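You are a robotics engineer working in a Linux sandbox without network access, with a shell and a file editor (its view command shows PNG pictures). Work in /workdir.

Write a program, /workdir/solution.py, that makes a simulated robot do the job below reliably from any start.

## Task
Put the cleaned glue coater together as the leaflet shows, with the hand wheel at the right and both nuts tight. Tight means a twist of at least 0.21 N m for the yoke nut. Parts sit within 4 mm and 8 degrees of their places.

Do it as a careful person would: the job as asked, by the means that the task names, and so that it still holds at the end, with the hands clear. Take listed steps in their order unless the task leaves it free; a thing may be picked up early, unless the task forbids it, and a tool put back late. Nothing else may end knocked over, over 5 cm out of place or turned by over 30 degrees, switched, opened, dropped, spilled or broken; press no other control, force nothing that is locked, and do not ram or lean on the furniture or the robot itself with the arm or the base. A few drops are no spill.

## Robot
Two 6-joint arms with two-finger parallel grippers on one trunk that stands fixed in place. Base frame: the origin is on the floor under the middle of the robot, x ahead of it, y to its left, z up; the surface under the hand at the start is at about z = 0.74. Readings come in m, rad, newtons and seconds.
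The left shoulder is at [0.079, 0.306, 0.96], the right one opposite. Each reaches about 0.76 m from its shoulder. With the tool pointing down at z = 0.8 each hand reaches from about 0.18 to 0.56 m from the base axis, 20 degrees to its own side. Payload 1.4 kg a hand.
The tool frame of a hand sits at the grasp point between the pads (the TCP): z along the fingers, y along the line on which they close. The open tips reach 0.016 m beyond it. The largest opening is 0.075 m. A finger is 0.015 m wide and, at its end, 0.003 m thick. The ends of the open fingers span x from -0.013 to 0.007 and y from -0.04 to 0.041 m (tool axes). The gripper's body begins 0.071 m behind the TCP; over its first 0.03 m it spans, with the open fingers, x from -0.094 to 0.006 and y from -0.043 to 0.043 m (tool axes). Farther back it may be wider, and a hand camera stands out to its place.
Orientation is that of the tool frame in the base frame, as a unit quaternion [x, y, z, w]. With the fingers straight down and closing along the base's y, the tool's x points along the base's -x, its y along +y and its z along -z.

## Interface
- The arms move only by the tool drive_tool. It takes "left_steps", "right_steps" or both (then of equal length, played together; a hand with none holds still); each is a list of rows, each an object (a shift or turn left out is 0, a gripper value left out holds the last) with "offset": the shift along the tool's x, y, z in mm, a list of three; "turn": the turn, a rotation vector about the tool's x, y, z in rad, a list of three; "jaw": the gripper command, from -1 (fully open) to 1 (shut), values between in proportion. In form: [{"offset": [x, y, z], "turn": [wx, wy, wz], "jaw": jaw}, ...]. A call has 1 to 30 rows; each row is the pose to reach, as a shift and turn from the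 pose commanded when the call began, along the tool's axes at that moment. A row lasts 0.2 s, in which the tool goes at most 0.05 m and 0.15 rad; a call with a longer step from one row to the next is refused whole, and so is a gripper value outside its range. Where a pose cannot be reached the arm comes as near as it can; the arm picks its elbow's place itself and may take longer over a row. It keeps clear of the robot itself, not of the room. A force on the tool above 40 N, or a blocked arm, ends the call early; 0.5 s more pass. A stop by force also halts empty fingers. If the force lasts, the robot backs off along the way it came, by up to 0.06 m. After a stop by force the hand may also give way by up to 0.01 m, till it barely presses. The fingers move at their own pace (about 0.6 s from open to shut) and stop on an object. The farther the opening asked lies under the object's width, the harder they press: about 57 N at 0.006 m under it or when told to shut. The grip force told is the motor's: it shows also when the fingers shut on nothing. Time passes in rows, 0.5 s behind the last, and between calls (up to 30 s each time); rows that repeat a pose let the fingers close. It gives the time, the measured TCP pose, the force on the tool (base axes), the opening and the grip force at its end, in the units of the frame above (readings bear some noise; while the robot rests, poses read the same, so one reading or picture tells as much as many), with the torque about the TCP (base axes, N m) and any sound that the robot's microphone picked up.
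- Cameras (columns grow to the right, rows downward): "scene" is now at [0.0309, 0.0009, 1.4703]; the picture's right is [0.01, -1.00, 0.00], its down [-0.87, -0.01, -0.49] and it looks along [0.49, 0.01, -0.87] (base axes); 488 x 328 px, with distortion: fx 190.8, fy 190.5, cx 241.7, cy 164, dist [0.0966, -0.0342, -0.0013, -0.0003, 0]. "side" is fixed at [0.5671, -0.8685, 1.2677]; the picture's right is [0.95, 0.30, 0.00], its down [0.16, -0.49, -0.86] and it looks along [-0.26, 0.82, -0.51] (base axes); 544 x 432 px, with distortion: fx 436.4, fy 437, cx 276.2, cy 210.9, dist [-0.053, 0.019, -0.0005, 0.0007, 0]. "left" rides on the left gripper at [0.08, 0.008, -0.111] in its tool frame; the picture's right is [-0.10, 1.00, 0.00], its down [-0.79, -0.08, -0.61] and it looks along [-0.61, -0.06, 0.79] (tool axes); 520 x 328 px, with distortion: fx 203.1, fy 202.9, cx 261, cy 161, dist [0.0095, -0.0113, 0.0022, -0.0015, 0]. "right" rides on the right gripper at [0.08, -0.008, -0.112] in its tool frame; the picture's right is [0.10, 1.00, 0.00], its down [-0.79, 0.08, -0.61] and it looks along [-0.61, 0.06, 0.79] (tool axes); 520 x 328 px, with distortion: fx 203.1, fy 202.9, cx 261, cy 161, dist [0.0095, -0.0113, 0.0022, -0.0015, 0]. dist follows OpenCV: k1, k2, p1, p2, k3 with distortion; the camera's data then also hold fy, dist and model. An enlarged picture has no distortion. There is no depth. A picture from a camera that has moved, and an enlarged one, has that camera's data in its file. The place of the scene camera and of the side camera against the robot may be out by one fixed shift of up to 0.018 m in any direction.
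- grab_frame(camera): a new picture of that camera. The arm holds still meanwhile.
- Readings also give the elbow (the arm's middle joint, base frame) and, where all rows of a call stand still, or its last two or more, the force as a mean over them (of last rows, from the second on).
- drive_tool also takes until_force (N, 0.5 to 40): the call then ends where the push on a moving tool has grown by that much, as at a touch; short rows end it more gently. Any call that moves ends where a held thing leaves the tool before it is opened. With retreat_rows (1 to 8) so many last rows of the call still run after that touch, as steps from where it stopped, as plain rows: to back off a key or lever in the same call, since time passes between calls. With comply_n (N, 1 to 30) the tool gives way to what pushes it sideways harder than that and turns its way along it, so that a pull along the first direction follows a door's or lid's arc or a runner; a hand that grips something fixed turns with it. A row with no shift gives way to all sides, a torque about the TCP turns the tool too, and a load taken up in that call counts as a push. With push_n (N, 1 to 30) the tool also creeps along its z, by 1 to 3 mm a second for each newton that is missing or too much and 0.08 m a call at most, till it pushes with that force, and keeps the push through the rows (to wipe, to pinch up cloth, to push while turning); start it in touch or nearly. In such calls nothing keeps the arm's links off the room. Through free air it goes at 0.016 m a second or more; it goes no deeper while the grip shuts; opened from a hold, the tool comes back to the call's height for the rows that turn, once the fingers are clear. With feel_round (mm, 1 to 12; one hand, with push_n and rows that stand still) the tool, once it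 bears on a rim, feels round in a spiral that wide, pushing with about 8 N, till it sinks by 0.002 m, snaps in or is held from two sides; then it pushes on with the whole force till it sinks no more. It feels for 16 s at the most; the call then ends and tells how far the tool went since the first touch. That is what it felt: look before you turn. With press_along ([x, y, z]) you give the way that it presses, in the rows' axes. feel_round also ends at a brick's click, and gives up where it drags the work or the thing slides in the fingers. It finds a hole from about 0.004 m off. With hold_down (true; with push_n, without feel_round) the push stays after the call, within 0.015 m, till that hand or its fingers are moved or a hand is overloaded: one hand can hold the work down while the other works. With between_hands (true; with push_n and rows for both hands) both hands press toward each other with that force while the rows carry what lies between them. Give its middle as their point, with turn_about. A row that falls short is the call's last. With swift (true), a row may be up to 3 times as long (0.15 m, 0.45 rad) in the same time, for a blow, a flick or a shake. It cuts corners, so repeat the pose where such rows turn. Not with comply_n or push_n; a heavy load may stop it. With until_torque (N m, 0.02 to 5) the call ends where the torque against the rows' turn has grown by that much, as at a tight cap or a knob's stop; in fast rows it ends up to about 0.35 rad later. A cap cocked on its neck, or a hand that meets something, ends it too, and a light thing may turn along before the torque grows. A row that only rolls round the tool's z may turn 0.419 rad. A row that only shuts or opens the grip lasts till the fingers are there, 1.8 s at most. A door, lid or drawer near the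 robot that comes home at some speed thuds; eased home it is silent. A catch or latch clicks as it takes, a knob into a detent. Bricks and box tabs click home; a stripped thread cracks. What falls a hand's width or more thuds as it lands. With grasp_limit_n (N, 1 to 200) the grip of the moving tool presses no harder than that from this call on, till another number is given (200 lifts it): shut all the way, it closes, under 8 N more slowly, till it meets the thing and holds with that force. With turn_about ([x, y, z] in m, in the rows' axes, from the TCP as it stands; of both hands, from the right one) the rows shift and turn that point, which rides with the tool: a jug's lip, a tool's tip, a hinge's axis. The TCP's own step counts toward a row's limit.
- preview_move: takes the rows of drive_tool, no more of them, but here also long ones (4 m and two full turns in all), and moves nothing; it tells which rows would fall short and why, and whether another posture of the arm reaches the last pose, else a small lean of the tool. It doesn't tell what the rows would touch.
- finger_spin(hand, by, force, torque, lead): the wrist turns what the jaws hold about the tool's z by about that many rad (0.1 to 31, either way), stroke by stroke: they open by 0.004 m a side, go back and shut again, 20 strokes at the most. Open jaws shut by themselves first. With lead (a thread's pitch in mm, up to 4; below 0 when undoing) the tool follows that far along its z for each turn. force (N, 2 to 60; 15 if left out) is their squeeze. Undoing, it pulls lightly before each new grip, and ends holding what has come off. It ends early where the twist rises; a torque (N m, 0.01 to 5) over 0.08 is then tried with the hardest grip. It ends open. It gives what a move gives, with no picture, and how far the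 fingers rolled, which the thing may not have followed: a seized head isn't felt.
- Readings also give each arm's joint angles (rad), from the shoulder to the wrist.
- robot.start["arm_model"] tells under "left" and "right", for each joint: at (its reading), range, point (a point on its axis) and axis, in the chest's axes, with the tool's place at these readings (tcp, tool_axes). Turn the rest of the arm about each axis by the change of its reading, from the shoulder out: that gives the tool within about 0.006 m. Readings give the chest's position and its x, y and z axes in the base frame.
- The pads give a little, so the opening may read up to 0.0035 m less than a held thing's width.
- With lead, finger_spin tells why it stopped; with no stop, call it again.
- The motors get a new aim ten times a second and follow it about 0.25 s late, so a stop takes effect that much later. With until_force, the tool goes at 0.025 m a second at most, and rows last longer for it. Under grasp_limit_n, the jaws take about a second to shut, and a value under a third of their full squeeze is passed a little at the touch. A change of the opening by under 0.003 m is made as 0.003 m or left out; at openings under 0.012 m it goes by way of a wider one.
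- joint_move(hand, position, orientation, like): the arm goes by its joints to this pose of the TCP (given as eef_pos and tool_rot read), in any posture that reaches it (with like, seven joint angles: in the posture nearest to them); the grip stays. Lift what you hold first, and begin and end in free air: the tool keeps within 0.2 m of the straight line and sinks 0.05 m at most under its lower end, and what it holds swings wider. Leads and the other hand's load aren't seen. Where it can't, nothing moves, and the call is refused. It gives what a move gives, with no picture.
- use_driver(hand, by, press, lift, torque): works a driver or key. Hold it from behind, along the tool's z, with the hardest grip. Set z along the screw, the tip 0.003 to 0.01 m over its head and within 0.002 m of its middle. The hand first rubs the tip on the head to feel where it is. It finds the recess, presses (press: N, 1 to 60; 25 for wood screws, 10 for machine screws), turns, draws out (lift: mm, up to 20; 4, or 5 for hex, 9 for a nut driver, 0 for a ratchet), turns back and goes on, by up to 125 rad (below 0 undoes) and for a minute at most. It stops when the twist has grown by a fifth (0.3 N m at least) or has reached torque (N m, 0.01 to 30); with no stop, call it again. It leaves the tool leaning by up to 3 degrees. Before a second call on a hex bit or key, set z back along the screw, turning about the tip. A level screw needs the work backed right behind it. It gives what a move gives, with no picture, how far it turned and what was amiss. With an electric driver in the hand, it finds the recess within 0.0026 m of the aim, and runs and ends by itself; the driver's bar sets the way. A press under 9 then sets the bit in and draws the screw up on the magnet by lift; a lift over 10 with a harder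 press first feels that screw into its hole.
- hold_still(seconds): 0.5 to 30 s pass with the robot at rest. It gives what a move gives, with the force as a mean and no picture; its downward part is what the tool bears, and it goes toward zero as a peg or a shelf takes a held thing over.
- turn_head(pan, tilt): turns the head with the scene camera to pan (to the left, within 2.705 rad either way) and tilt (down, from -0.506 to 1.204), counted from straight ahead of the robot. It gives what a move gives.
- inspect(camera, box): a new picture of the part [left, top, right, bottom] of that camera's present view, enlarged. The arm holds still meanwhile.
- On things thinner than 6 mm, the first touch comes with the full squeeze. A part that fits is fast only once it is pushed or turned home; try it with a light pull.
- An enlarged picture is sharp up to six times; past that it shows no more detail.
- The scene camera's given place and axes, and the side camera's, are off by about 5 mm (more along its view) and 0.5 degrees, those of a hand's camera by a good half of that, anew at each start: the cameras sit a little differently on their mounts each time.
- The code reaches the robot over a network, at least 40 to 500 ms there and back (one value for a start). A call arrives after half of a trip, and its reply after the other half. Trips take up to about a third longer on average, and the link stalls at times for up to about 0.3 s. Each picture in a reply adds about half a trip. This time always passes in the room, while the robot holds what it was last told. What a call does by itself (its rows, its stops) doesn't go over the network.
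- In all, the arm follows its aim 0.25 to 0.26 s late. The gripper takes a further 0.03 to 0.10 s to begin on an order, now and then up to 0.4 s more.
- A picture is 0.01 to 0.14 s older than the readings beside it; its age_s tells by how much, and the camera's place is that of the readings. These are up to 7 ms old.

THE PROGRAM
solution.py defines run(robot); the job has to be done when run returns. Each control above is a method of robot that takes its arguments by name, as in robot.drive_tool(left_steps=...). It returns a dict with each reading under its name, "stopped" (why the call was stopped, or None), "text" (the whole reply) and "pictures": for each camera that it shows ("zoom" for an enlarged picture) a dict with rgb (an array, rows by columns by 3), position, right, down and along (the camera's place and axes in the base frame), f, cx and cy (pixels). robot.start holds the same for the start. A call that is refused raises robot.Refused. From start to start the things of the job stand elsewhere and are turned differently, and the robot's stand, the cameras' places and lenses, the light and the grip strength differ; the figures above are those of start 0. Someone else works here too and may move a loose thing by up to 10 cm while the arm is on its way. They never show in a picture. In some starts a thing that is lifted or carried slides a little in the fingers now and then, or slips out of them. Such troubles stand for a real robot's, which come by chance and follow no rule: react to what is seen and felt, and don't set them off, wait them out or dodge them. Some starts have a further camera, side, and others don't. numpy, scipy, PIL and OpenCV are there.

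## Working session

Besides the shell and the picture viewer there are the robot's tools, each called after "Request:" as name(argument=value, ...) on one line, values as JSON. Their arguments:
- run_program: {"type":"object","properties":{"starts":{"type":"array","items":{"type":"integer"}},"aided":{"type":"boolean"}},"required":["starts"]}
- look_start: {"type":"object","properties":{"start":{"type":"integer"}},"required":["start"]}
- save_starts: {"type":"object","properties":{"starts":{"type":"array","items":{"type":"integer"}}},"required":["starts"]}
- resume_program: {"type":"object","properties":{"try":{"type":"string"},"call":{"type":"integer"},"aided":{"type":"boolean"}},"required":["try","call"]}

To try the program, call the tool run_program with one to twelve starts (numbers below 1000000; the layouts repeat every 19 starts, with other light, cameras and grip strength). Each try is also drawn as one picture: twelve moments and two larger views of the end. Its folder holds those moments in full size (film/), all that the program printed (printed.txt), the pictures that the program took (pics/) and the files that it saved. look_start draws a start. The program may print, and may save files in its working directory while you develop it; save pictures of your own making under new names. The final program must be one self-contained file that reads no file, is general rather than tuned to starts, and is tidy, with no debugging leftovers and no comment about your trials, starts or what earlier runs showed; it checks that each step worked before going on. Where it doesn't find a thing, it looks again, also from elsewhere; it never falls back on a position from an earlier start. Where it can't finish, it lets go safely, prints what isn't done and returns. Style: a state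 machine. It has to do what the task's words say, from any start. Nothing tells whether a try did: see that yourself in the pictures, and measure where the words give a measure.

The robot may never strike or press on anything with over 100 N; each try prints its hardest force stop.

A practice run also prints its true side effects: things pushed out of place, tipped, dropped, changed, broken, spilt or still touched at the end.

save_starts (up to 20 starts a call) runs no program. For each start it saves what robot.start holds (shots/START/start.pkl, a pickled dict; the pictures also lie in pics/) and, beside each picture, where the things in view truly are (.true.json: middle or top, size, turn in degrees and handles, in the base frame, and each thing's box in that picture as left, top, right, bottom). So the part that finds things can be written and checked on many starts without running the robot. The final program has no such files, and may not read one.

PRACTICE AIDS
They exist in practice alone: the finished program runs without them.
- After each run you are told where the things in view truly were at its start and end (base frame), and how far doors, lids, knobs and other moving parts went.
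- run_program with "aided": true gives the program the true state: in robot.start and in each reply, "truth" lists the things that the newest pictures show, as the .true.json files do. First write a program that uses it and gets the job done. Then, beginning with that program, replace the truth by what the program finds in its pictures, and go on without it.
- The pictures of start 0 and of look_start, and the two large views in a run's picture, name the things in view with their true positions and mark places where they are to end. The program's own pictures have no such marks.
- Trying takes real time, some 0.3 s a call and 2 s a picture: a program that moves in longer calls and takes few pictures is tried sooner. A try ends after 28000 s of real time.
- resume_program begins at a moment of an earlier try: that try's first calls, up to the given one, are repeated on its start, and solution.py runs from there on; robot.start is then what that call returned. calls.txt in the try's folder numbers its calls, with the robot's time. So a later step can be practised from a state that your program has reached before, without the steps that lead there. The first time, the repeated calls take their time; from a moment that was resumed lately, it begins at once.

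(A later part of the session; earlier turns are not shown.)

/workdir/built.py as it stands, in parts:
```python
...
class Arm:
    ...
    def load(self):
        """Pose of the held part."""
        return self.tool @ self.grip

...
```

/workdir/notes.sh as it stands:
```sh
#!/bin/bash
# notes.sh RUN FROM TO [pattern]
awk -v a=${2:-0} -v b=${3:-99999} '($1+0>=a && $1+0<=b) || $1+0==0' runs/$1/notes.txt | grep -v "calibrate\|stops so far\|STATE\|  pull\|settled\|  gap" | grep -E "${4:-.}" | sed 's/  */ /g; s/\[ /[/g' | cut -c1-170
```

Request:
run_program(starts=[4,11,18,21,27,3,6,10], aided=true)

```text
start 4: the program ran to its end; ended at 964 s after 506 calls; force stops 0; side effects: none; picture: runs/028_start4/film.png
truly, at the start (base frame, m): coater frame middle [0.477, 0.113, 0.814], turned 121.0 degrees; glue trough middle [0.312, 0.54, 0.76], turned -111.0 degrees; feed table middle [0.306, 0.324, 0.773], turned -139.0 degrees; steel roller middle [0.426, 0.404, 0.777], turned -90.0 degrees; rubber roller middle [0.506, 0.415, 0.777], turned -90.0 degrees; yoke middle [0.58, 0.405, 0.761], turned -90.0 degrees; lower bearing middle [0.359, -0.144, 0.757], turned -159.0 degrees; middle bearing middle [0.304, -0.31, 0.77], turned 28.0 degrees; upper bearing middle [0.33, -0.193, 0.761], turned 97.0 degrees; spring sleeve middle [0.428, -0.32, 0.759], turned 76.0 degrees; lower bearing middle [0.46, -0.083, 0.757], turned -132.0 degrees; middle bearing middle [0.392, -0.222, 0.77], turned -179.0 degrees; upper bearing middle [0.527, -0.198, 0.761], turned 16.0 degrees; spring sleeve middle [0.407, -0.275, 0.759], turned 50.0 degrees; yoke nut middle [0.593, -0.251, 0.757], turned -134.0 degrees; yoke nut middle [0.637, -0.307, 0.752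], turned -71.0 degrees
truly, at the end (base frame, m): coater frame middle [0.408, 0.109, 0.814], turned 122.0 degrees; glue trough middle [0.312, 0.54, 0.76], turned -111.0 degrees; feed table middle [0.306, 0.324, 0.773], turned -139.0 degrees; steel roller middle [0.426, 0.404, 0.777], turned -90.0 degrees; rubber roller middle [0.506, 0.415, 0.777], turned -90.0 degrees; yoke middle [0.58, 0.405, 0.761], turned -90.0 degrees; lower bearing middle [0.359, -0.144, 0.757], turned -159.0 degrees; middle bearing middle [0.304, -0.31, 0.77], turned 28.0 degrees; upper bearing middle [0.33, -0.193, 0.761], turned 97.0 degrees; spring sleeve middle [0.425, -0.321, 0.759], turned 38.0 degrees; lower bearing middle [0.46, -0.083, 0.757], turned -132.0 degrees; middle bearing middle [0.392, -0.222, 0.77], turned -179.0 degrees; upper bearing middle [0.527, -0.198, 0.761], turned 16.0 degrees; spring sleeve middle [0.407, -0.275, 0.759], turned 50.0 degrees; yoke nut middle [0.355, -0.422, 0.752], turned -109.0 degrees; yoke nut middle [0.637, -0.307, 0.752], turned -71.0 degrees

start 11: the program ran to its end; ended at 984 s after 489 calls; force stops 0; side effects: none; picture: runs/028_start11/film.png
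truly, at the start (base frame, m): coater frame middle [0.499, 0.113, 0.814], turned -1.0 degrees; glue trough middle [0.324, 0.551, 0.757], turned 3.0 degrees; feed table middle [0.301, 0.294, 0.773], turned 98.0 degrees; steel roller middle [0.43, 0.382, 0.777], turned -90.0 degrees; rubber roller middle [0.51, 0.393, 0.777], turned -90.0 degrees; yoke middle [0.584, 0.383, 0.761], turned -90.0 degrees; lower bearing middle [0.3, -0.164, 0.757], turned -178.0 degrees; middle bearing middle [0.588, -0.322, 0.77], turned 36.0 degrees; upper bearing middle [0.396, -0.348, 0.759], turned 128.0 degrees; spring sleeve middle [0.289, -0.075, 0.759], turned -49.0 degrees; lower bearing middle [0.439, -0.076, 0.757], turned -44.0 degrees; middle bearing middle [0.331, -0.331, 0.77], turned -35.0 degrees; upper bearing middle [0.419, -0.253, 0.761], turned -153.0 degrees; spring sleeve middle [0.475, -0.231, 0.759], turned -135.0 degrees; yoke nut middle [0.705, -0.155, 0.748], turned 88.0 degrees; yoke nut middle [0.538, -0.195, 0.757], turned 30.0 degrees
truly, at the end (base frame, m): coater frame middle [0.393, 0.064, 0.814], turned 1.0 degrees; glue trough middle [0.324, 0.551, 0.757], turned 3.0 degrees; feed table middle [0.301, 0.294, 0.773], turned 98.0 degrees; steel roller middle [0.43, 0.382, 0.777], turned -90.0 degrees; rubber roller middle [0.51, 0.393, 0.777], turned -90.0 degrees; yoke middle [0.578, 0.383, 0.761], turned -90.0 degrees; lower bearing middle [0.3, -0.164, 0.757], turned -178.0 degrees; middle bearing middle [0.588, -0.322, 0.77], turned 36.0 degrees; upper bearing middle [0.396, -0.348, 0.759], turned 128.0 degrees; spring sleeve middle [0.564, 0.091, 0.75], turned -23.0 degrees; lower bearing middle [0.439, -0.076, 0.757], turned -44.0 degrees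; middle bearing middle [0.331, -0.331, 0.77], turned -35.0 degrees; upper bearing middle [0.419, -0.253, 0.761], turned -153.0 degrees; spring sleeve middle [0.475, -0.231, 0.759], turned -135.0 degrees; yoke nut middle [0.705, -0.155, 0.748], turned 88.0 degrees; yoke nut middle [0.505, -0.389, 0.752], turned 158.0 degrees

start 18: the program ran to its end; ended at 1195 s after 546 calls; force stops 0; side effects: none; picture: runs/028_start18/film.png
truly, at the start (base frame, m): coater frame middle [0.556, 0.047, 0.814], turned -99.0 degrees; glue trough middle [0.371, 0.407, 0.76], turned 38.0 degrees; feed table middle [0.371, 0.203, 0.773], turned -100.0 degrees; steel roller middle [0.476, 0.354, 0.777], turned -90.0 degrees; rubber roller middle [0.556, 0.365, 0.777], turned -90.0 degrees; yoke middle [0.63, 0.355, 0.761], turned -90.0 degrees; lower bearing middle [0.517, -0.394, 0.755], turned -128.0 degrees; middle bearing middle [0.473, -0.202, 0.77], turned -174.0 degrees; upper bearing middle [0.368, -0.175, 0.761], turned -98.0 degrees; spring sleeve middle [0.339, -0.399, 0.75], turned -92.0 degrees; lower bearing middle [0.534, -0.098, 0.757], turned -82.0 degrees; middle bearing middle [0.43, -0.201, 0.77], turned -146.0 degrees; upper bearing middle [0.492, -0.251, 0.761], turned 147.0 degrees; spring sleeve middle [0.507, -0.298, 0.759], turned -138.0 degrees; yoke nut middle [0.601, -0.232, 0.757], turned 117.0 degrees; yoke nut middle [0.611, -0.356, 0.757], turned -125.0 degrees
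truly, at the end (base frame, m): coater frame middle [0.404, 0.059, 0.814], turned -98.0 degrees; glue trough middle [0.371, 0.407, 0.76], turned 38.0 degrees; feed table middle [0.383, 0.285, 0.773], turned 1.0 degrees; steel roller middle [0.476, 0.354, 0.777], turned -90.0 degrees; rubber roller middle [0.556, 0.365, 0.777], turned -90.0 degrees; yoke middle [0.629, 0.355, 0.761], turned -90.0 degrees; lower bearing middle [0.517, -0.394, 0.755], turned -128.0 degrees; middle bearing middle [0.473, -0.202, 0.77], turned -174.0 degrees; upper bearing middle [0.368, -0.175, 0.761], turned -98.0 degrees; spring sleeve middle [0.339, -0.399, 0.75], turned -92.0 degrees; lower bearing middle [0.534, -0.098, 0.757], turned -82.0 degrees; middle bearing middle [0.43, -0.201, 0.77], turned -146.0 degrees; upper bearing middle [0.492, -0.251, 0.761], turned 147.0 degrees; spring sleeve middle [0.39, -0.315, 0.759], turned -132.0 degrees; yoke nut middle [0.405, -0.487, 0.748], turned -135.0 degrees; yoke nut middle [0.611, -0.356, 0.757], turned -125.0 degrees

start 21: the program ran to its end; ended at 809 s after 404 calls; force stops 0; side effects: none; picture: runs/028_start21/film.png
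truly, at the start (base frame, m): coater frame middle [0.505, 0.025, 0.814], turned -94.0 degrees; glue trough middle [0.314, 0.438, 0.76], turned -52.0 degrees; feed table middle [0.321, 0.262, 0.773], turned -124.0 degrees; steel roller middle [0.426, 0.304, 0.777], turned -90.0 degrees; rubber roller middle [0.506, 0.315, 0.777], turned -90.0 degrees; yoke middle [0.58, 0.305, 0.761], turned -90.0 degrees; lower bearing middle [0.37, -0.286, 0.757], turned 170.0 degrees; middle bearing middle [0.376, -0.475, 0.756], turned 28.0 degrees; upper bearing middle [0.418, -0.418, 0.761], turned 86.0 degrees; spring sleeve middle [0.359, -0.232, 0.759], turned -166.0 degrees; lower bearing middle [0.454, -0.107, 0.75], turned 114.0 degrees; middle bearing middle [0.424, -0.245, 0.77], turned -76.0 degrees; upper bearing middle [0.46, -0.372, 0.761], turned -10.0 degrees; spring sleeve middle [0.508, -0.273, 0.759], turned -54.0 degrees; yoke nut middle [0.7, -0.329, 0.748], turned 146.0 degrees; yoke nut middle [0.618, -0.379, 0.757], turned 162.0 degrees
truly, at the end (base frame, m): coater frame middle [0.381, 0.036, 0.814], turned -95.0 degrees; glue trough middle [0.314, 0.438, 0.76], turned -52.0 degrees; feed table middle [0.321, 0.262, 0.773], turned -124.0 degrees; steel roller middle [0.426, 0.304, 0.777], turned -90.0 degrees; rubber roller middle [0.506, 0.315, 0.777], turned -90.0 degrees; yoke middle [0.578, 0.306, 0.761], turned -90.0 degrees; lower bearing middle [0.37, -0.286, 0.757], turned 170.0 degrees; middle bearing middle [0.376, -0.475, 0.756], turned 28.0 degrees; upper bearing middle [0.418, -0.418, 0.761], turned 86.0 degrees; spring sleeve middle [0.338, -0.156, 0.759], turned -159.0 degrees; lower bearing middle [0.454, -0.107, 0.75], turned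 114.0 degrees; middle bearing middle [0.424, -0.245, 0.77], turned -76.0 degrees; upper bearing middle [0.46, -0.372, 0.761], turned -10.0 degrees; spring sleeve middle [0.508, -0.273, 0.759], turned -54.0 degrees; yoke nut middle [0.7, -0.329, 0.748], turned 146.0 degrees; yoke nut middle [0.615, -0.378, 0.757], turned 162.0 degrees

start 27: the program ran to its end; ended at 1106 s after 525 calls; force stops 0; side effects: none; picture: runs/028_start27/film.png
truly, at the start (base frame, m): coater frame middle [0.559, -0.006, 0.814], turned 150.0 degrees; glue trough middle [0.43, 0.38, 0.76], turned -90.0 degrees; feed table middle [0.393, 0.189, 0.773], turned 86.0 degrees; steel roller middle [0.526, 0.304, 0.777], turned -90.0 degrees; rubber roller middle [0.606, 0.315, 0.777], turned -90.0 degrees; yoke middle [0.68, 0.305, 0.761], turned -90.0 degrees; lower bearing middle [0.409, -0.183, 0.757], turned -167.0 degrees; middle bearing middle [0.563, -0.468, 0.75], turned -102.0 degrees; upper bearing middle [0.421, -0.383, 0.761], turned 135.0 degrees; spring sleeve middle [0.401, -0.231, 0.759], turned -88.0 degrees; lower bearing middle [0.545, -0.149, 0.757], turned 67.0 degrees; middle bearing middle [0.517, -0.258, 0.77], turned -113.0 degrees; upper bearing middle [0.506, -0.363, 0.761], turned 174.0 degrees; spring sleeve middle [0.609, -0.312, 0.759], turned 89.0 degrees; yoke nut middle [0.687, -0.215, 0.757], turned -64.0 degrees; yoke nut middle [0.768, -0.301, 0.748], turned -73.0 degrees
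truly, at the end (base frame, m): coater frame middle [0.494, 0.022, 0.814], turned 152.0 degrees; glue trough middle [0.43, 0.38, 0.76], turned -90.0 degrees; feed table middle [0.393, 0.189, 0.773], turned 86.0 degrees; steel roller middle [0.526, 0.304, 0.777], turned -90.0 degrees; rubber roller middle [0.606, 0.315, 0.777], turned -90.0 degrees; yoke middle [0.679, 0.301, 0.761], turned -90.0 degrees; lower bearing middle [0.409, -0.183, 0.757], turned -167.0 degrees; middle bearing middle [0.563, -0.468, 0.75], turned -102.0 degrees; upper bearing middle [0.421, -0.383, 0.761], turned 135.0 degrees; spring sleeve middle [0.402, -0.091, 0.75], turned -79.0 degrees; lower bearing middle [0.545, -0.149, 0.757], turned 67.0 degrees; middle bearing middle [0.517, -0.258, 0.77], turned -113.0 degrees; upper bearing middle [0.506, -0.363, 0.761], turned 174.0 degrees; spring sleeve middle [0.609, -0.312, 0.759], turned 89.0 degrees; yoke nut middle [0.425, -0.288, 0.761], turned -68.0 degrees; yoke nut middle [0.768, -0.301, 0.748], turned -73.0 degrees

start 3: the program ran to its end; ended at 451 s after 234 calls; force stops 0; side effects: none; picture: runs/028_start3/film.png
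truly, at the start (base frame, m): coater frame middle [0.537, 0.065, 0.814], turned 80.0 degrees; glue trough middle [0.385, 0.437, 0.76], turned -91.0 degrees; feed table middle [0.36, 0.261, 0.773], turned -122.0 degrees; steel roller middle [0.479, 0.359, 0.777], turned -91.0 degrees; rubber roller middle [0.559, 0.368, 0.777], turned -91.0 degrees; yoke middle [0.633, 0.357, 0.761], turned -91.0 degrees; lower bearing middle [0.351, -0.303, 0.757], turned -178.0 degrees; middle bearing middle [0.345, -0.216, 0.77], turned 65.0 degrees; upper bearing middle [0.546, -0.197, 0.761], turned 151.0 degrees; spring sleeve middle [0.439, -0.297, 0.759], turned 8.0 degrees; lower bearing middle [0.487, -0.122, 0.757], turned 71.0 degrees; middle bearing middle [0.452, -0.184, 0.77], turned -153.0 degrees; upper bearing middle [0.563, -0.273, 0.761], turned 113.0 degrees; spring sleeve middle [0.482, -0.332, 0.759], turned -93.0 degrees; yoke nut middle [0.748, -0.216, 0.748], turned 156.0 degrees; yoke nut middle [0.759, -0.305, 0.748], turned -104.0 degrees
truly, at the end (base frame, m): coater frame middle [0.417, 0.057, 0.814], turned 81.0 degrees; glue trough middle [0.385, 0.437, 0.76], turned -91.0 degrees; feed table middle [0.36, 0.261, 0.773], turned -122.0 degrees; steel roller middle [0.479, 0.359, 0.777], turned -91.0 degrees; rubber roller middle [0.559, 0.368, 0.777], turned -91.0 degrees; yoke middle [0.633, 0.357, 0.761], turned -91.0 degrees; lower bearing middle [0.351, -0.303, 0.757], turned -178.0 degrees; middle bearing middle [0.345, -0.216, 0.77], turned 65.0 degrees; upper bearing middle [0.546, -0.197, 0.761], turned 151.0 degrees; spring sleeve middle [0.356, -0.423, 0.75], turned 8.0 degrees; lower bearing middle [0.487, -0.122, 0.757], turned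 71.0 degrees; middle bearing middle [0.452, -0.184, 0.77], turned -153.0 degrees; upper bearing middle [0.563, -0.273, 0.761], turned 113.0 degrees; spring sleeve middle [0.482, -0.332, 0.759], turned -93.0 degrees; yoke nut middle [0.748, -0.216, 0.748], turned 156.0 degrees; yoke nut middle [0.759, -0.305, 0.748], turned -104.0 degrees
crash

start 6: the program ran to its end; ended at 1148 s after 521 calls; force stops 0; side effects: none; picture: runs/028_start6/film.png
truly, at the start (base frame, m): coater frame middle [0.544, 0.006, 0.814], turned 14.0 degrees; glue trough middle [0.359, 0.468, 0.756], turned -135.0 degrees; feed table middle [0.375, 0.158, 0.773], turned 145.0 degrees; steel roller middle [0.479, 0.275, 0.777], turned -84.0 degrees; rubber roller middle [0.558, 0.294, 0.777], turned -84.0 degrees; yoke middle [0.633, 0.292, 0.761], turned -84.0 degrees; lower bearing middle [0.329, -0.244, 0.757], turned -38.0 degrees; middle bearing middle [0.624, -0.432, 0.77], turned 127.0 degrees; upper bearing middle [0.329, -0.363, 0.761], turned -144.0 degrees; spring sleeve middle [0.382, -0.249, 0.759], turned -114.0 degrees; lower bearing middle [0.519, -0.205, 0.757], turned -41.0 degrees; middle bearing middle [0.396, -0.206, 0.77], turned 50.0 degrees; upper bearing middle [0.539, -0.379, 0.761], turned 27.0 degrees; spring sleeve middle [0.459, -0.337, 0.759], turned -61.0 degrees; yoke nut middle [0.638, -0.205, 0.757], turned -82.0 degrees; yoke nut middle [0.608, -0.378, 0.757], turned -156.0 degrees
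truly, at the end (base frame, m): coater frame middle [0.439, 0.003, 0.814], turned 12.0 degrees; glue trough middle [0.359, 0.468, 0.756], turned -135.0 degrees; feed table middle [0.375, 0.158, 0.773], turned 145.0 degrees; steel roller middle [0.479, 0.275, 0.777], turned -84.0 degrees; rubber roller middle [0.558, 0.294, 0.777], turned -84.0 degrees; yoke middle [0.635, 0.291, 0.761], turned -84.0 degrees; lower bearing middle [0.329, -0.244, 0.757], turned -38.0 degrees; middle bearing middle [0.624, -0.432, 0.77], turned 127.0 degrees; upper bearing middle [0.329, -0.363, 0.761], turned -144.0 degrees; spring sleeve middle [0.382, -0.249, 0.759], turned -114.0 degrees; lower bearing middle [0.519, -0.205, 0.757], turned -41.0 degrees; middle bearing middle [0.396, -0.206, 0.77], turned 50.0 degrees; upper bearing middle [0.539, -0.379, 0.761], turned 27.0 degrees; spring sleeve middle [0.467, -0.3, 0.759], turned -44.0 degrees; yoke nut middle [0.638, -0.205, 0.757], turned -82.0 degrees; yoke nut middle [0.362, -0.478, 0.752], turned -35.0 degrees

start 10: the program ran to its end; ended at 1001 s after 494 calls; force stops 0; side effects: none; picture: runs/028_start10/film.png
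truly, at the start (base frame, m): coater frame middle [0.508, 0.06, 0.814], turned -83.0 degrees; glue trough middle [0.365, 0.421, 0.76], turned -115.0 degrees; feed table middle [0.396, 0.259, 0.773], turned 60.0 degrees; steel roller middle [0.478, 0.376, 0.777], turned -88.0 degrees; rubber roller middle [0.557, 0.39, 0.777], turned -88.0 degrees; yoke middle [0.632, 0.383, 0.761], turned -88.0 degrees; lower bearing middle [0.455, -0.169, 0.757], turned -55.0 degrees; middle bearing middle [0.342, -0.203, 0.77], turned -4.0 degrees; upper bearing middle [0.384, -0.294, 0.761], turned -49.0 degrees; spring sleeve middle [0.533, -0.402, 0.747], turned -16.0 degrees; lower bearing middle [0.538, -0.085, 0.757], turned -40.0 degrees; middle bearing middle [0.515, -0.195, 0.77], turned -90.0 degrees; upper bearing middle [0.492, -0.301, 0.761], turned -125.0 degrees; spring sleeve middle [0.584, -0.329, 0.759], turned -106.0 degrees; yoke nut middle [0.575, -0.209, 0.757], turned -125.0 degrees; yoke nut middle [0.657, -0.229, 0.757], turned -9.0 degrees
truly, at the end (base frame, m): coater frame middle [0.405, 0.051, 0.814], turned -84.0 degrees; glue trough middle [0.365, 0.421, 0.76], turned -115.0 degrees; feed table middle [0.396, 0.259, 0.773], turned 60.0 degrees; steel roller middle [0.478, 0.376, 0.777], turned -88.0 degrees; rubber roller middle [0.557, 0.39, 0.777], turned -88.0 degrees; yoke middle [0.635, 0.381, 0.761], turned -88.0 degrees; lower bearing middle [0.455, -0.169, 0.757], turned -55.0 degrees; middle bearing middle [0.342, -0.203, 0.77], turned -4.0 degrees; upper bearing middle [0.384, -0.294, 0.761], turned -49.0 degrees; spring sleeve middle [0.533, -0.402, 0.747], turned -16.0 degrees; lower bearing middle [0.538, -0.085, 0.757], turned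 -40.0 degrees; middle bearing middle [0.515, -0.195, 0.77], turned -90.0 degrees; upper bearing middle [0.492, -0.301, 0.761], turned -125.0 degrees; spring sleeve middle [0.393, -0.125, 0.759], turned -79.0 degrees; yoke nut middle [0.353, -0.421, 0.748], turned -120.0 degrees; yoke nut middle [0.657, -0.229, 0.757], turned -9.0 degrees
```

```bash
cd /workdir; cat > res.py <<'E'
import sys,re,glob
import numpy as np
for f in sorted(glob.glob(f'/workdir/runs/{sys.argv[1]}_*/notes.txt')):
    out='';at=0;bias=[]
    for l in open(f):
        w=l.split()
        if len(w)<2: continue
        if w[1]=='PLAN' and not w[2].endswith('table'):
            out+=f'\n  {w[2]} {w[4]} tilt {w[-1]}: '
        if w[1]=='stir': at=0
        if w[1]=='at': at+=1
        if w[1]=='BIAS':
            v=[float(x) for x in re.findall(r'-?\d+\.\d*',l)]
            if len(v)==5: b='(%.0f,%.0f)'%(v[0]-v[2],v[1]-v[3])
            else: b=''
        if w[1]=='RESULT': out+=(str(at) if w[5]=='True' else 'X')+(b if w[3] in '04' and w[4]=='2.0' else '')+' '
        if w[1]=='TROUBLE': out+=' !'+' '.join(w[2:])+' '
    print(f.split('/')[-2],out)
E
python3 res.py 028; tail -5 runs/028_start3/notes.txt
```

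```text
028_start10 
  sleeve right tilt 20.21: 1(1,1) 0 0 1 X X X 3 X(1,2) X 
  nut right tilt 25.21: 0(0,0) 1 1 0 X 5 1 2 3(0,0) X 
  yoke left tilt 25.05: 1(0,1) 1 1 1 2 3 1 2 X(0,0) 5 
028_start11 
  sleeve left tilt 30.05: 0(1,-0) 2 0 0 X X X 4 5(0,-0) X 
  nut right tilt 34.7: 0(0,-0) 2 2 3 2 1 X 3 1(1,-0) 1 
  yoke left tilt 8.22: 2(2,-1) 2 2 0 0 X 2 2 3(1,-1) 4 
028_start18 
  sleeve right tilt 20.16: X(1,2) X X X X X X X 0(1,1) 3 
  nut right tilt 35.16: 1(1,1) 3 3 3 5 X X X 2(-0,1) 0 
  yoke left tilt 20.15: 2(-0,1) 1 3 3 2 1 3 3 X(-0,1) X 
028_start21 
  sleeve right tilt 20.23: X(1,1) X X X X X 1 X X(1,1) X 
  nut right tilt 35.23:  !the right arm was stopped: stopped in row 1 (right hand): the held thing left the tool; the commanded pose is now the measured one  !the nut has slipped 
  yoke left tilt 10.03: 1(2,-1) X 3 X 1 1 4 X 1(2,-0) 1 
028_start27 
  sleeve right tilt 25.28: 1(-0,-1) X 0 X X 1 3 0 4(-0,-2) X 
  nut right tilt 34.83: 2(2,-1) 4 2 4 X 4 4 5 1(2,-2) X 
  yoke left tilt 29.94: 0(1,-0) 0 1 4 2 1 X X 5(0,-1) X 
028_start3 
  sleeve right tilt 19.91: 0(0,1) 0 X 3 2 2 X 2 X(0,1) X 
028_start4 
  sleeve right tilt 30.19: 2(0,1) 4 2 4 X X X 2 X(1,1) X 
  nut right tilt 25.0: 1(1,-1) 1 X X 1 0 X X X(1,-2) X 
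  yoke left tilt 8.03: 1(0,-0) 2 0 1 1 X 3 X 2(1,0) 3 
028_start6 
  sleeve right tilt 19.83: 0(-1,1) 5 X X 5 X 1 X X(-0,1) X 
  nut right tilt 34.89: 1(-0,-1) 0 1 5 5 3 5 X 5(0,0) X 
  yoke left tilt 25.06: 1(1,0) 0 0 0 2 X 1 1 5(-0,-0) 5 
  File "solution.py", line 3039, in run
    legs,worth,job.thing=max(plans,key=lambda p:p[1]); job.leg=legs[0]
                                                               ~~~~^^^
TypeError: 'NoneType' object is not subscriptable
```

```bash
cd /workdir; ./notes.sh 028_start18 0 999 "BIAS|stir|at |RESULT" | head -34; echo; ./notes.sh 028_start21 0 999 "BIAS|stir|at |RESULT" | head -26;  ./notes.sh 028_start21 230 999 "" | grep -B8 -A3 STOPPED | head -30
```

```text
21 mat 0.75 [0.511 -0.242 0.738] -0.32
21 mat 0.66 [0.502 0.349 0.739] -0.65
130 BIAS sleeve [1.05 2.182] [0.518 0.236 21.828]
135 stir [0. 0.] [0.622 -0.5 3.221] [-0.157 -0.012 -0.358]
136 at [-1.148 1.768] [-1.643 -0.93 0.227]
137 at [2.382 -1.791] [0.394 -1.639 -0.643]
138 at [-1.632 3.265] [0.55 -0.844 -1.512]
139 at [-1.716 -3.85 ] [-0.393 -2.279 -1.101]
140 at [4.712 -0. ] [0.95 -0.792 -0.258]
140 RESULT sleeve 0 2.0 False [0.95 -0.792 -0.258]
144 BIAS sleeve [6.558 -1.083] [5.987 -3.155 13.852]
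147 stir [0. 0.] [-0.101 -0.19 2.846] [0.155 -0.301 -1.172]
148 at [-1.148 1.768] [-0.512 -0.16 -0.286]
149 at [2.382 -1.791] [1.023 -2.542 -1.34 ]
150 at [-1.632 3.265] [1.317 -0.006 -1.1 ]
151 at [-1.716 -3.85 ] [-0.475 -4.215 -0.887]
152 at [4.712 -0. ] [0.676 -3.018 0.262]
152 RESULT sleeve 0 1.2 False [0.676 -3.018 0.262]
156 BIAS sleeve [5.985 -4.193] [5.45 -4.765 15.182]
158 stir [-1.475 -1.351] [-1.274 -1.57 4.017] [-0.594 -1.865 -1.488]
159 at [-2.622 0.417] [-1.804 -2.374 -0.755]
160 at [0.907 -3.142] [0.515 -2.586 -1.672]
161 at [-3.107 1.914] [-1.353 -2.379 -1.16 ]
162 at [-3.19 -5.201] [-0.942 -5.161 -1.058]
163 at [3.238 -1.351] [0.257 -3.549 -0.204]
163 RESULT sleeve 2 2.0 False [0.257 -3.549 -0.204]
167 BIAS sleeve [4.005 -4.472] [3.774 -5.224 15.207]
172 stir [-1.475 -1.351] [-2.331 -2.24 2.939] [-3.153 -1.789 -1.135]
173 at [-2.622 0.417] [-3.458 -1.98 0.078]
174 at [0.907 -3.142] [-0.932 -2.7 -0.788]
175 at [-3.107 1.914] [-1.904 -1.613 -0.193]
176 at [-3.19 -5.201] [-3.394 -3.989 -0.927]
177 at [3.238 -1.351] [-0.894 -3.599 0.184]
177 RESULT sleeve 2 1.2 False [-0.894 -3.599 0.184]

18 mat 0.76 [0.455 -0.288 0.74 ] -0.05
18 mat 0.72 [0.456 0.302 0.74 ] -0.05
109 BIAS sleeve [-4.668 3.589] [-6.069 2.898 19.209]
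113 stir [0. 0.] [0.615 0.174 3.293] [0.221 0.597 -1.055]
114 at [-1.148 1.768] [0.524 0.282 -1.452]
115 at [2.382 -1.791] [0.796 -0.256 -1.122]
116 at [-1.632 3.265] [-0.158 0.743 -0.764]
117 at [-1.716 -3.85 ] [-0.04 0.087 -0.722]
118 at [4.712 -0. ] [0.431 0.798 -0.489]
118 RESULT sleeve 0 2.0 False [0.431 0.798 -0.489]
122 BIAS sleeve [-0.509 1.945] [-1.174 1.334 16.529]
125 stir [0. 0.] [-0.192 -0.009 4.254] [-1.043 0.695 -0.37 ]
126 at [-1.148 1.768] [-0.443 1.661 -0.788]
127 at [2.382 -1.791] [0.747 -0.027 -1.132]
128 at [-1.632 3.265] [0.12 0.491 -1.106]
129 at [-1.716 -3.85 ] [-0.002 -0.228 -0.917]
130 at [4.712 -0. ] [0.25 1.309 -0.416]
130 RESULT sleeve 0 1.2 False [0.25 1.309 -0.416]
134 BIAS sleeve [-1.592 2.854] [-2.411 1.775 14.831]
137 stir [-1.475 -1.351] [-1.668 -0.898 3.799] [-0.664 -1.663 -0.941]
138 at [-2.622 0.417] [-1.063 -1.898 -1.361]
139 at [0.907 -3.142] [0.383 -1.748 -1.296]
140 at [-3.107 1.914] [-0.751 -1.623 -1.424]
141 at [-3.19 -5.201] [-0.111 -1.775 -0.98 ]
142 at [3.238 -1.351] [-0.033 -1.21 -1.043]
142 RESULT sleeve 2 2.0 False [-0.033 -1.21 -1.043]
236 at [0.774 0.697] [-2.827 -1.532 -1.094]
236 RESULT sleeve 4 1.2 False [-2.827 -1.532 -1.094]
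241 grip 0.78 384.14 [-0. -0. 0. 0.2 -0.1 0.1]
244 grip 0.86 383.69 [-0.2 0. 0.2 -0.2 -0.4 -0. ]
245 set down [-2.9 -0.9 -1.1 -0. 0.8 -0.2]
248 PLAN nut 1 right -2.3 35.23
250 take nut 0.77 [-1. -0.3 2. 2.5 -4.7 8.9]
256 grip 0.15 468.18 [-5.8 -1.2 -2.8 0.1 -2. 0.3]
257 STOPPED stopped in row 1 (right hand): the held thing left the tool; the commanded pose is now the measured one
257 TROUBLE the right arm was stopped: stopped in row 1 (right hand): the held thing left the tool; the commanded pose is now the measured one
259 TROUBLE the nut has slipped
264 PLAN yoke 1 left -2.2 10.03
```

```bash
cd /workdir; cat > jl.py <<'E'
import pickle,sys,numpy as np
np.set_printoptions(precision=0,suppress=True,linewidth=200,floatmode='fixed')
d=pickle.load(open(f'/workdir/runs/{sys.argv[1]}/trace.pkl','rb'))
f=lambda v:' '.join('%4.0f'%x for x in v*1000)
last=None
for n,hand,q0,path,aim,q,lag,held,y,free,push in d['follow']:
    if int(sys.argv[2])<=n<=int(sys.argv[3]):
        if last is None: print('lag',f(lag[0]),'|',f(lag[1]),' q',np.round(q,2).tolist())
        last=1
        print(n,'F' if free else 'P',len(path),'want',f(path[-1]-q0),'| miss',f(q-path[-1]),'| aim-q',f(aim-q-y))
E
python3 jl.py 028_start18 130 167
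```

```text
lag   -6  -29  -14  -15  -15  -12 |    8   16    7   10   15    9  q [0.92, 0.54, 1.55, 1.0, 1.87, -1.66]
130 F 5 want   -1   30   -9   -0   -6    6 | miss    1   -3   -7    4   -3   -3 | aim-q   -0   20   -7   -6  -12   12
131 F 1 want   -1    3    7   -4    3    3 | miss    1   -3    0   -7    3   -3 | aim-q   -0   21    8   -8   13   13
132 F 1 want   -1    3   -0    7   -3    3 | miss    1   -3    0   -3    2   -3 | aim-q   -0   23   -1   14  -15   13
133 F 1 want   -1    3   -0    3   -2    3 | miss    1   -0    2    2    2   -3 | aim-q   -0   22   -3   11   -2   13
134 P 8 want   -1    5    9  -17   -2    3 | miss    1   -1    0   -0    2    1 | aim-q   -0   33   14   -7  -21   10
135 P 16 want   -4   -2    5  -10   -3  -27 | miss    6   -1   -5   12   -0    2 | aim-q    4  -16   19  -25  -40  -14
136 P 12 want   -1   -4   11   -3    2   32 | miss    3   -3    5  -12    4   -6 | aim-q  -12   35   -9   28   -1   17
137 P 12 want   -9   26  -41   23   -4    2 | miss    6   -8   13    5   -1   -1 | aim-q    4   39  -18    4  -10   11
138 P 13 want    9  -11   17  -17    1   -2 | miss   -3    2   -2    3    4   -3 | aim-q   10   30    0   24  -22   16
139 P 12 want  -13  -24   35  -25   -5  -27 | miss    4   -1   -3   -7   -5    7 | aim-q  -12  -17   17   -5  -21  -19
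140 P 3 want   -0   -0    0   -0   -0   -0 | miss    0    0   -0    0    0    0 | aim-q    1   -2   -1    0   -0   -0
141 P 3 want    3   11  -51   61    6   22 | miss    2   -3   12   -3    3   -1 | aim-q    5   25  -22   15   11   12
144 F 4 want   -0   19  -22   -7   -1    1 | miss    0    1    2   -1   -1    2 | aim-q    1   21  -12  -10    1   -3
145 F 1 want   -0   -1   -2    1    1   -2 | miss    0    1    0   -1   -1    2 | aim-q    1   -4  -12    2    1  -13
146 P 6 want    0    4   10  -15    1   -1 | miss   -0   -0    0    1   -1    2 | aim-q    1   27   12   -9  -10   -2
147 P 16 want   -3   -3    5  -12    0  -28 | miss    3    1   -5   14   -0    3 | aim-q    6  -22   16  -25  -30  -15
148 P 12 want    1   -5   12   -4    2   31 | miss    3    0    1   -3    1   -2 | aim-q  -11   27   -9   18    7   13
149 P 12 want  -10   22  -37   15   -1   -2 | miss    3   -3    4   15   -2    2 | aim-q    6   30  -12   -5    0    8
150 P 13 want   12  -16   26  -27    2   -4 | miss   -0   -0   -0    6    1   -1 | aim-q    7   28   -6   15    2   13
151 P 12 want  -17  -21   34  -29   -2  -30 | miss    8   -5    1   -4   -7   -1 | aim-q  -16  -16   10   -7  -15  -10
152 P 2 want   -0   -0    0   -0   -0   -0 | miss    0    0    1    0    0    0 | aim-q    1   -3   -3    1   -0   -0
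153 P 3 want    4   12  -50   58    9   36 | miss    1    0    3    6   -1    1 | aim-q    6   21  -14    6   15   10
156 F 5 want    0   25  -25  -10   -1    7 | miss   -0   -6    6   -5   -2   -2 | aim-q    1   27  -18   -6    1   13
157 P 9 want    0   11    4  -11    2    2 | miss   -0   -2    4   -1   -2    4 | aim-q    1   36    9   -4  -18    9
158 P 16 want   -3   -2    1  -10    0  -29 | miss    5    3   -7   19   -0    4 | aim-q    5  -20   19  -29  -40  -15
159 P 12 want   -0   -7   14   -9    2   31 | miss    1   -1    7  -10    5   -5 | aim-q  -10   35  -15   28   -2   18
160 P 12 want   -7   24  -43   22   -5    2 | miss    6   -3    4   14   -2    1 | aim-q    4   37  -13   -5  -10    9
161 P 13 want    9  -16   26  -26    2   -4 | miss   -1    3   -3   11    5    2 | aim-q    8   32   -4   17   -9   12
162 P 12 want  -16  -25   37  -34   -6  -33 | miss    6   -2   -3   -1   -6    5 | aim-q  -14  -15   15   -9  -20  -17
163 P 3 want   -0   -0    0   -0   -0   -0 | miss    0    0   -0    0    0    0 | aim-q    1   -1   -4    3   -0    1
164 P 3 want    3    8  -44   53    8   26 | miss   -1    2    1    3   -5    1 | aim-q    9   23  -16   10   19   11
167 F 4 want   -2   24  -23   -6    0   -2 | miss    2    5   -3    7   -1    4 | aim-q   -8   20  -12  -15    1   -3
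```

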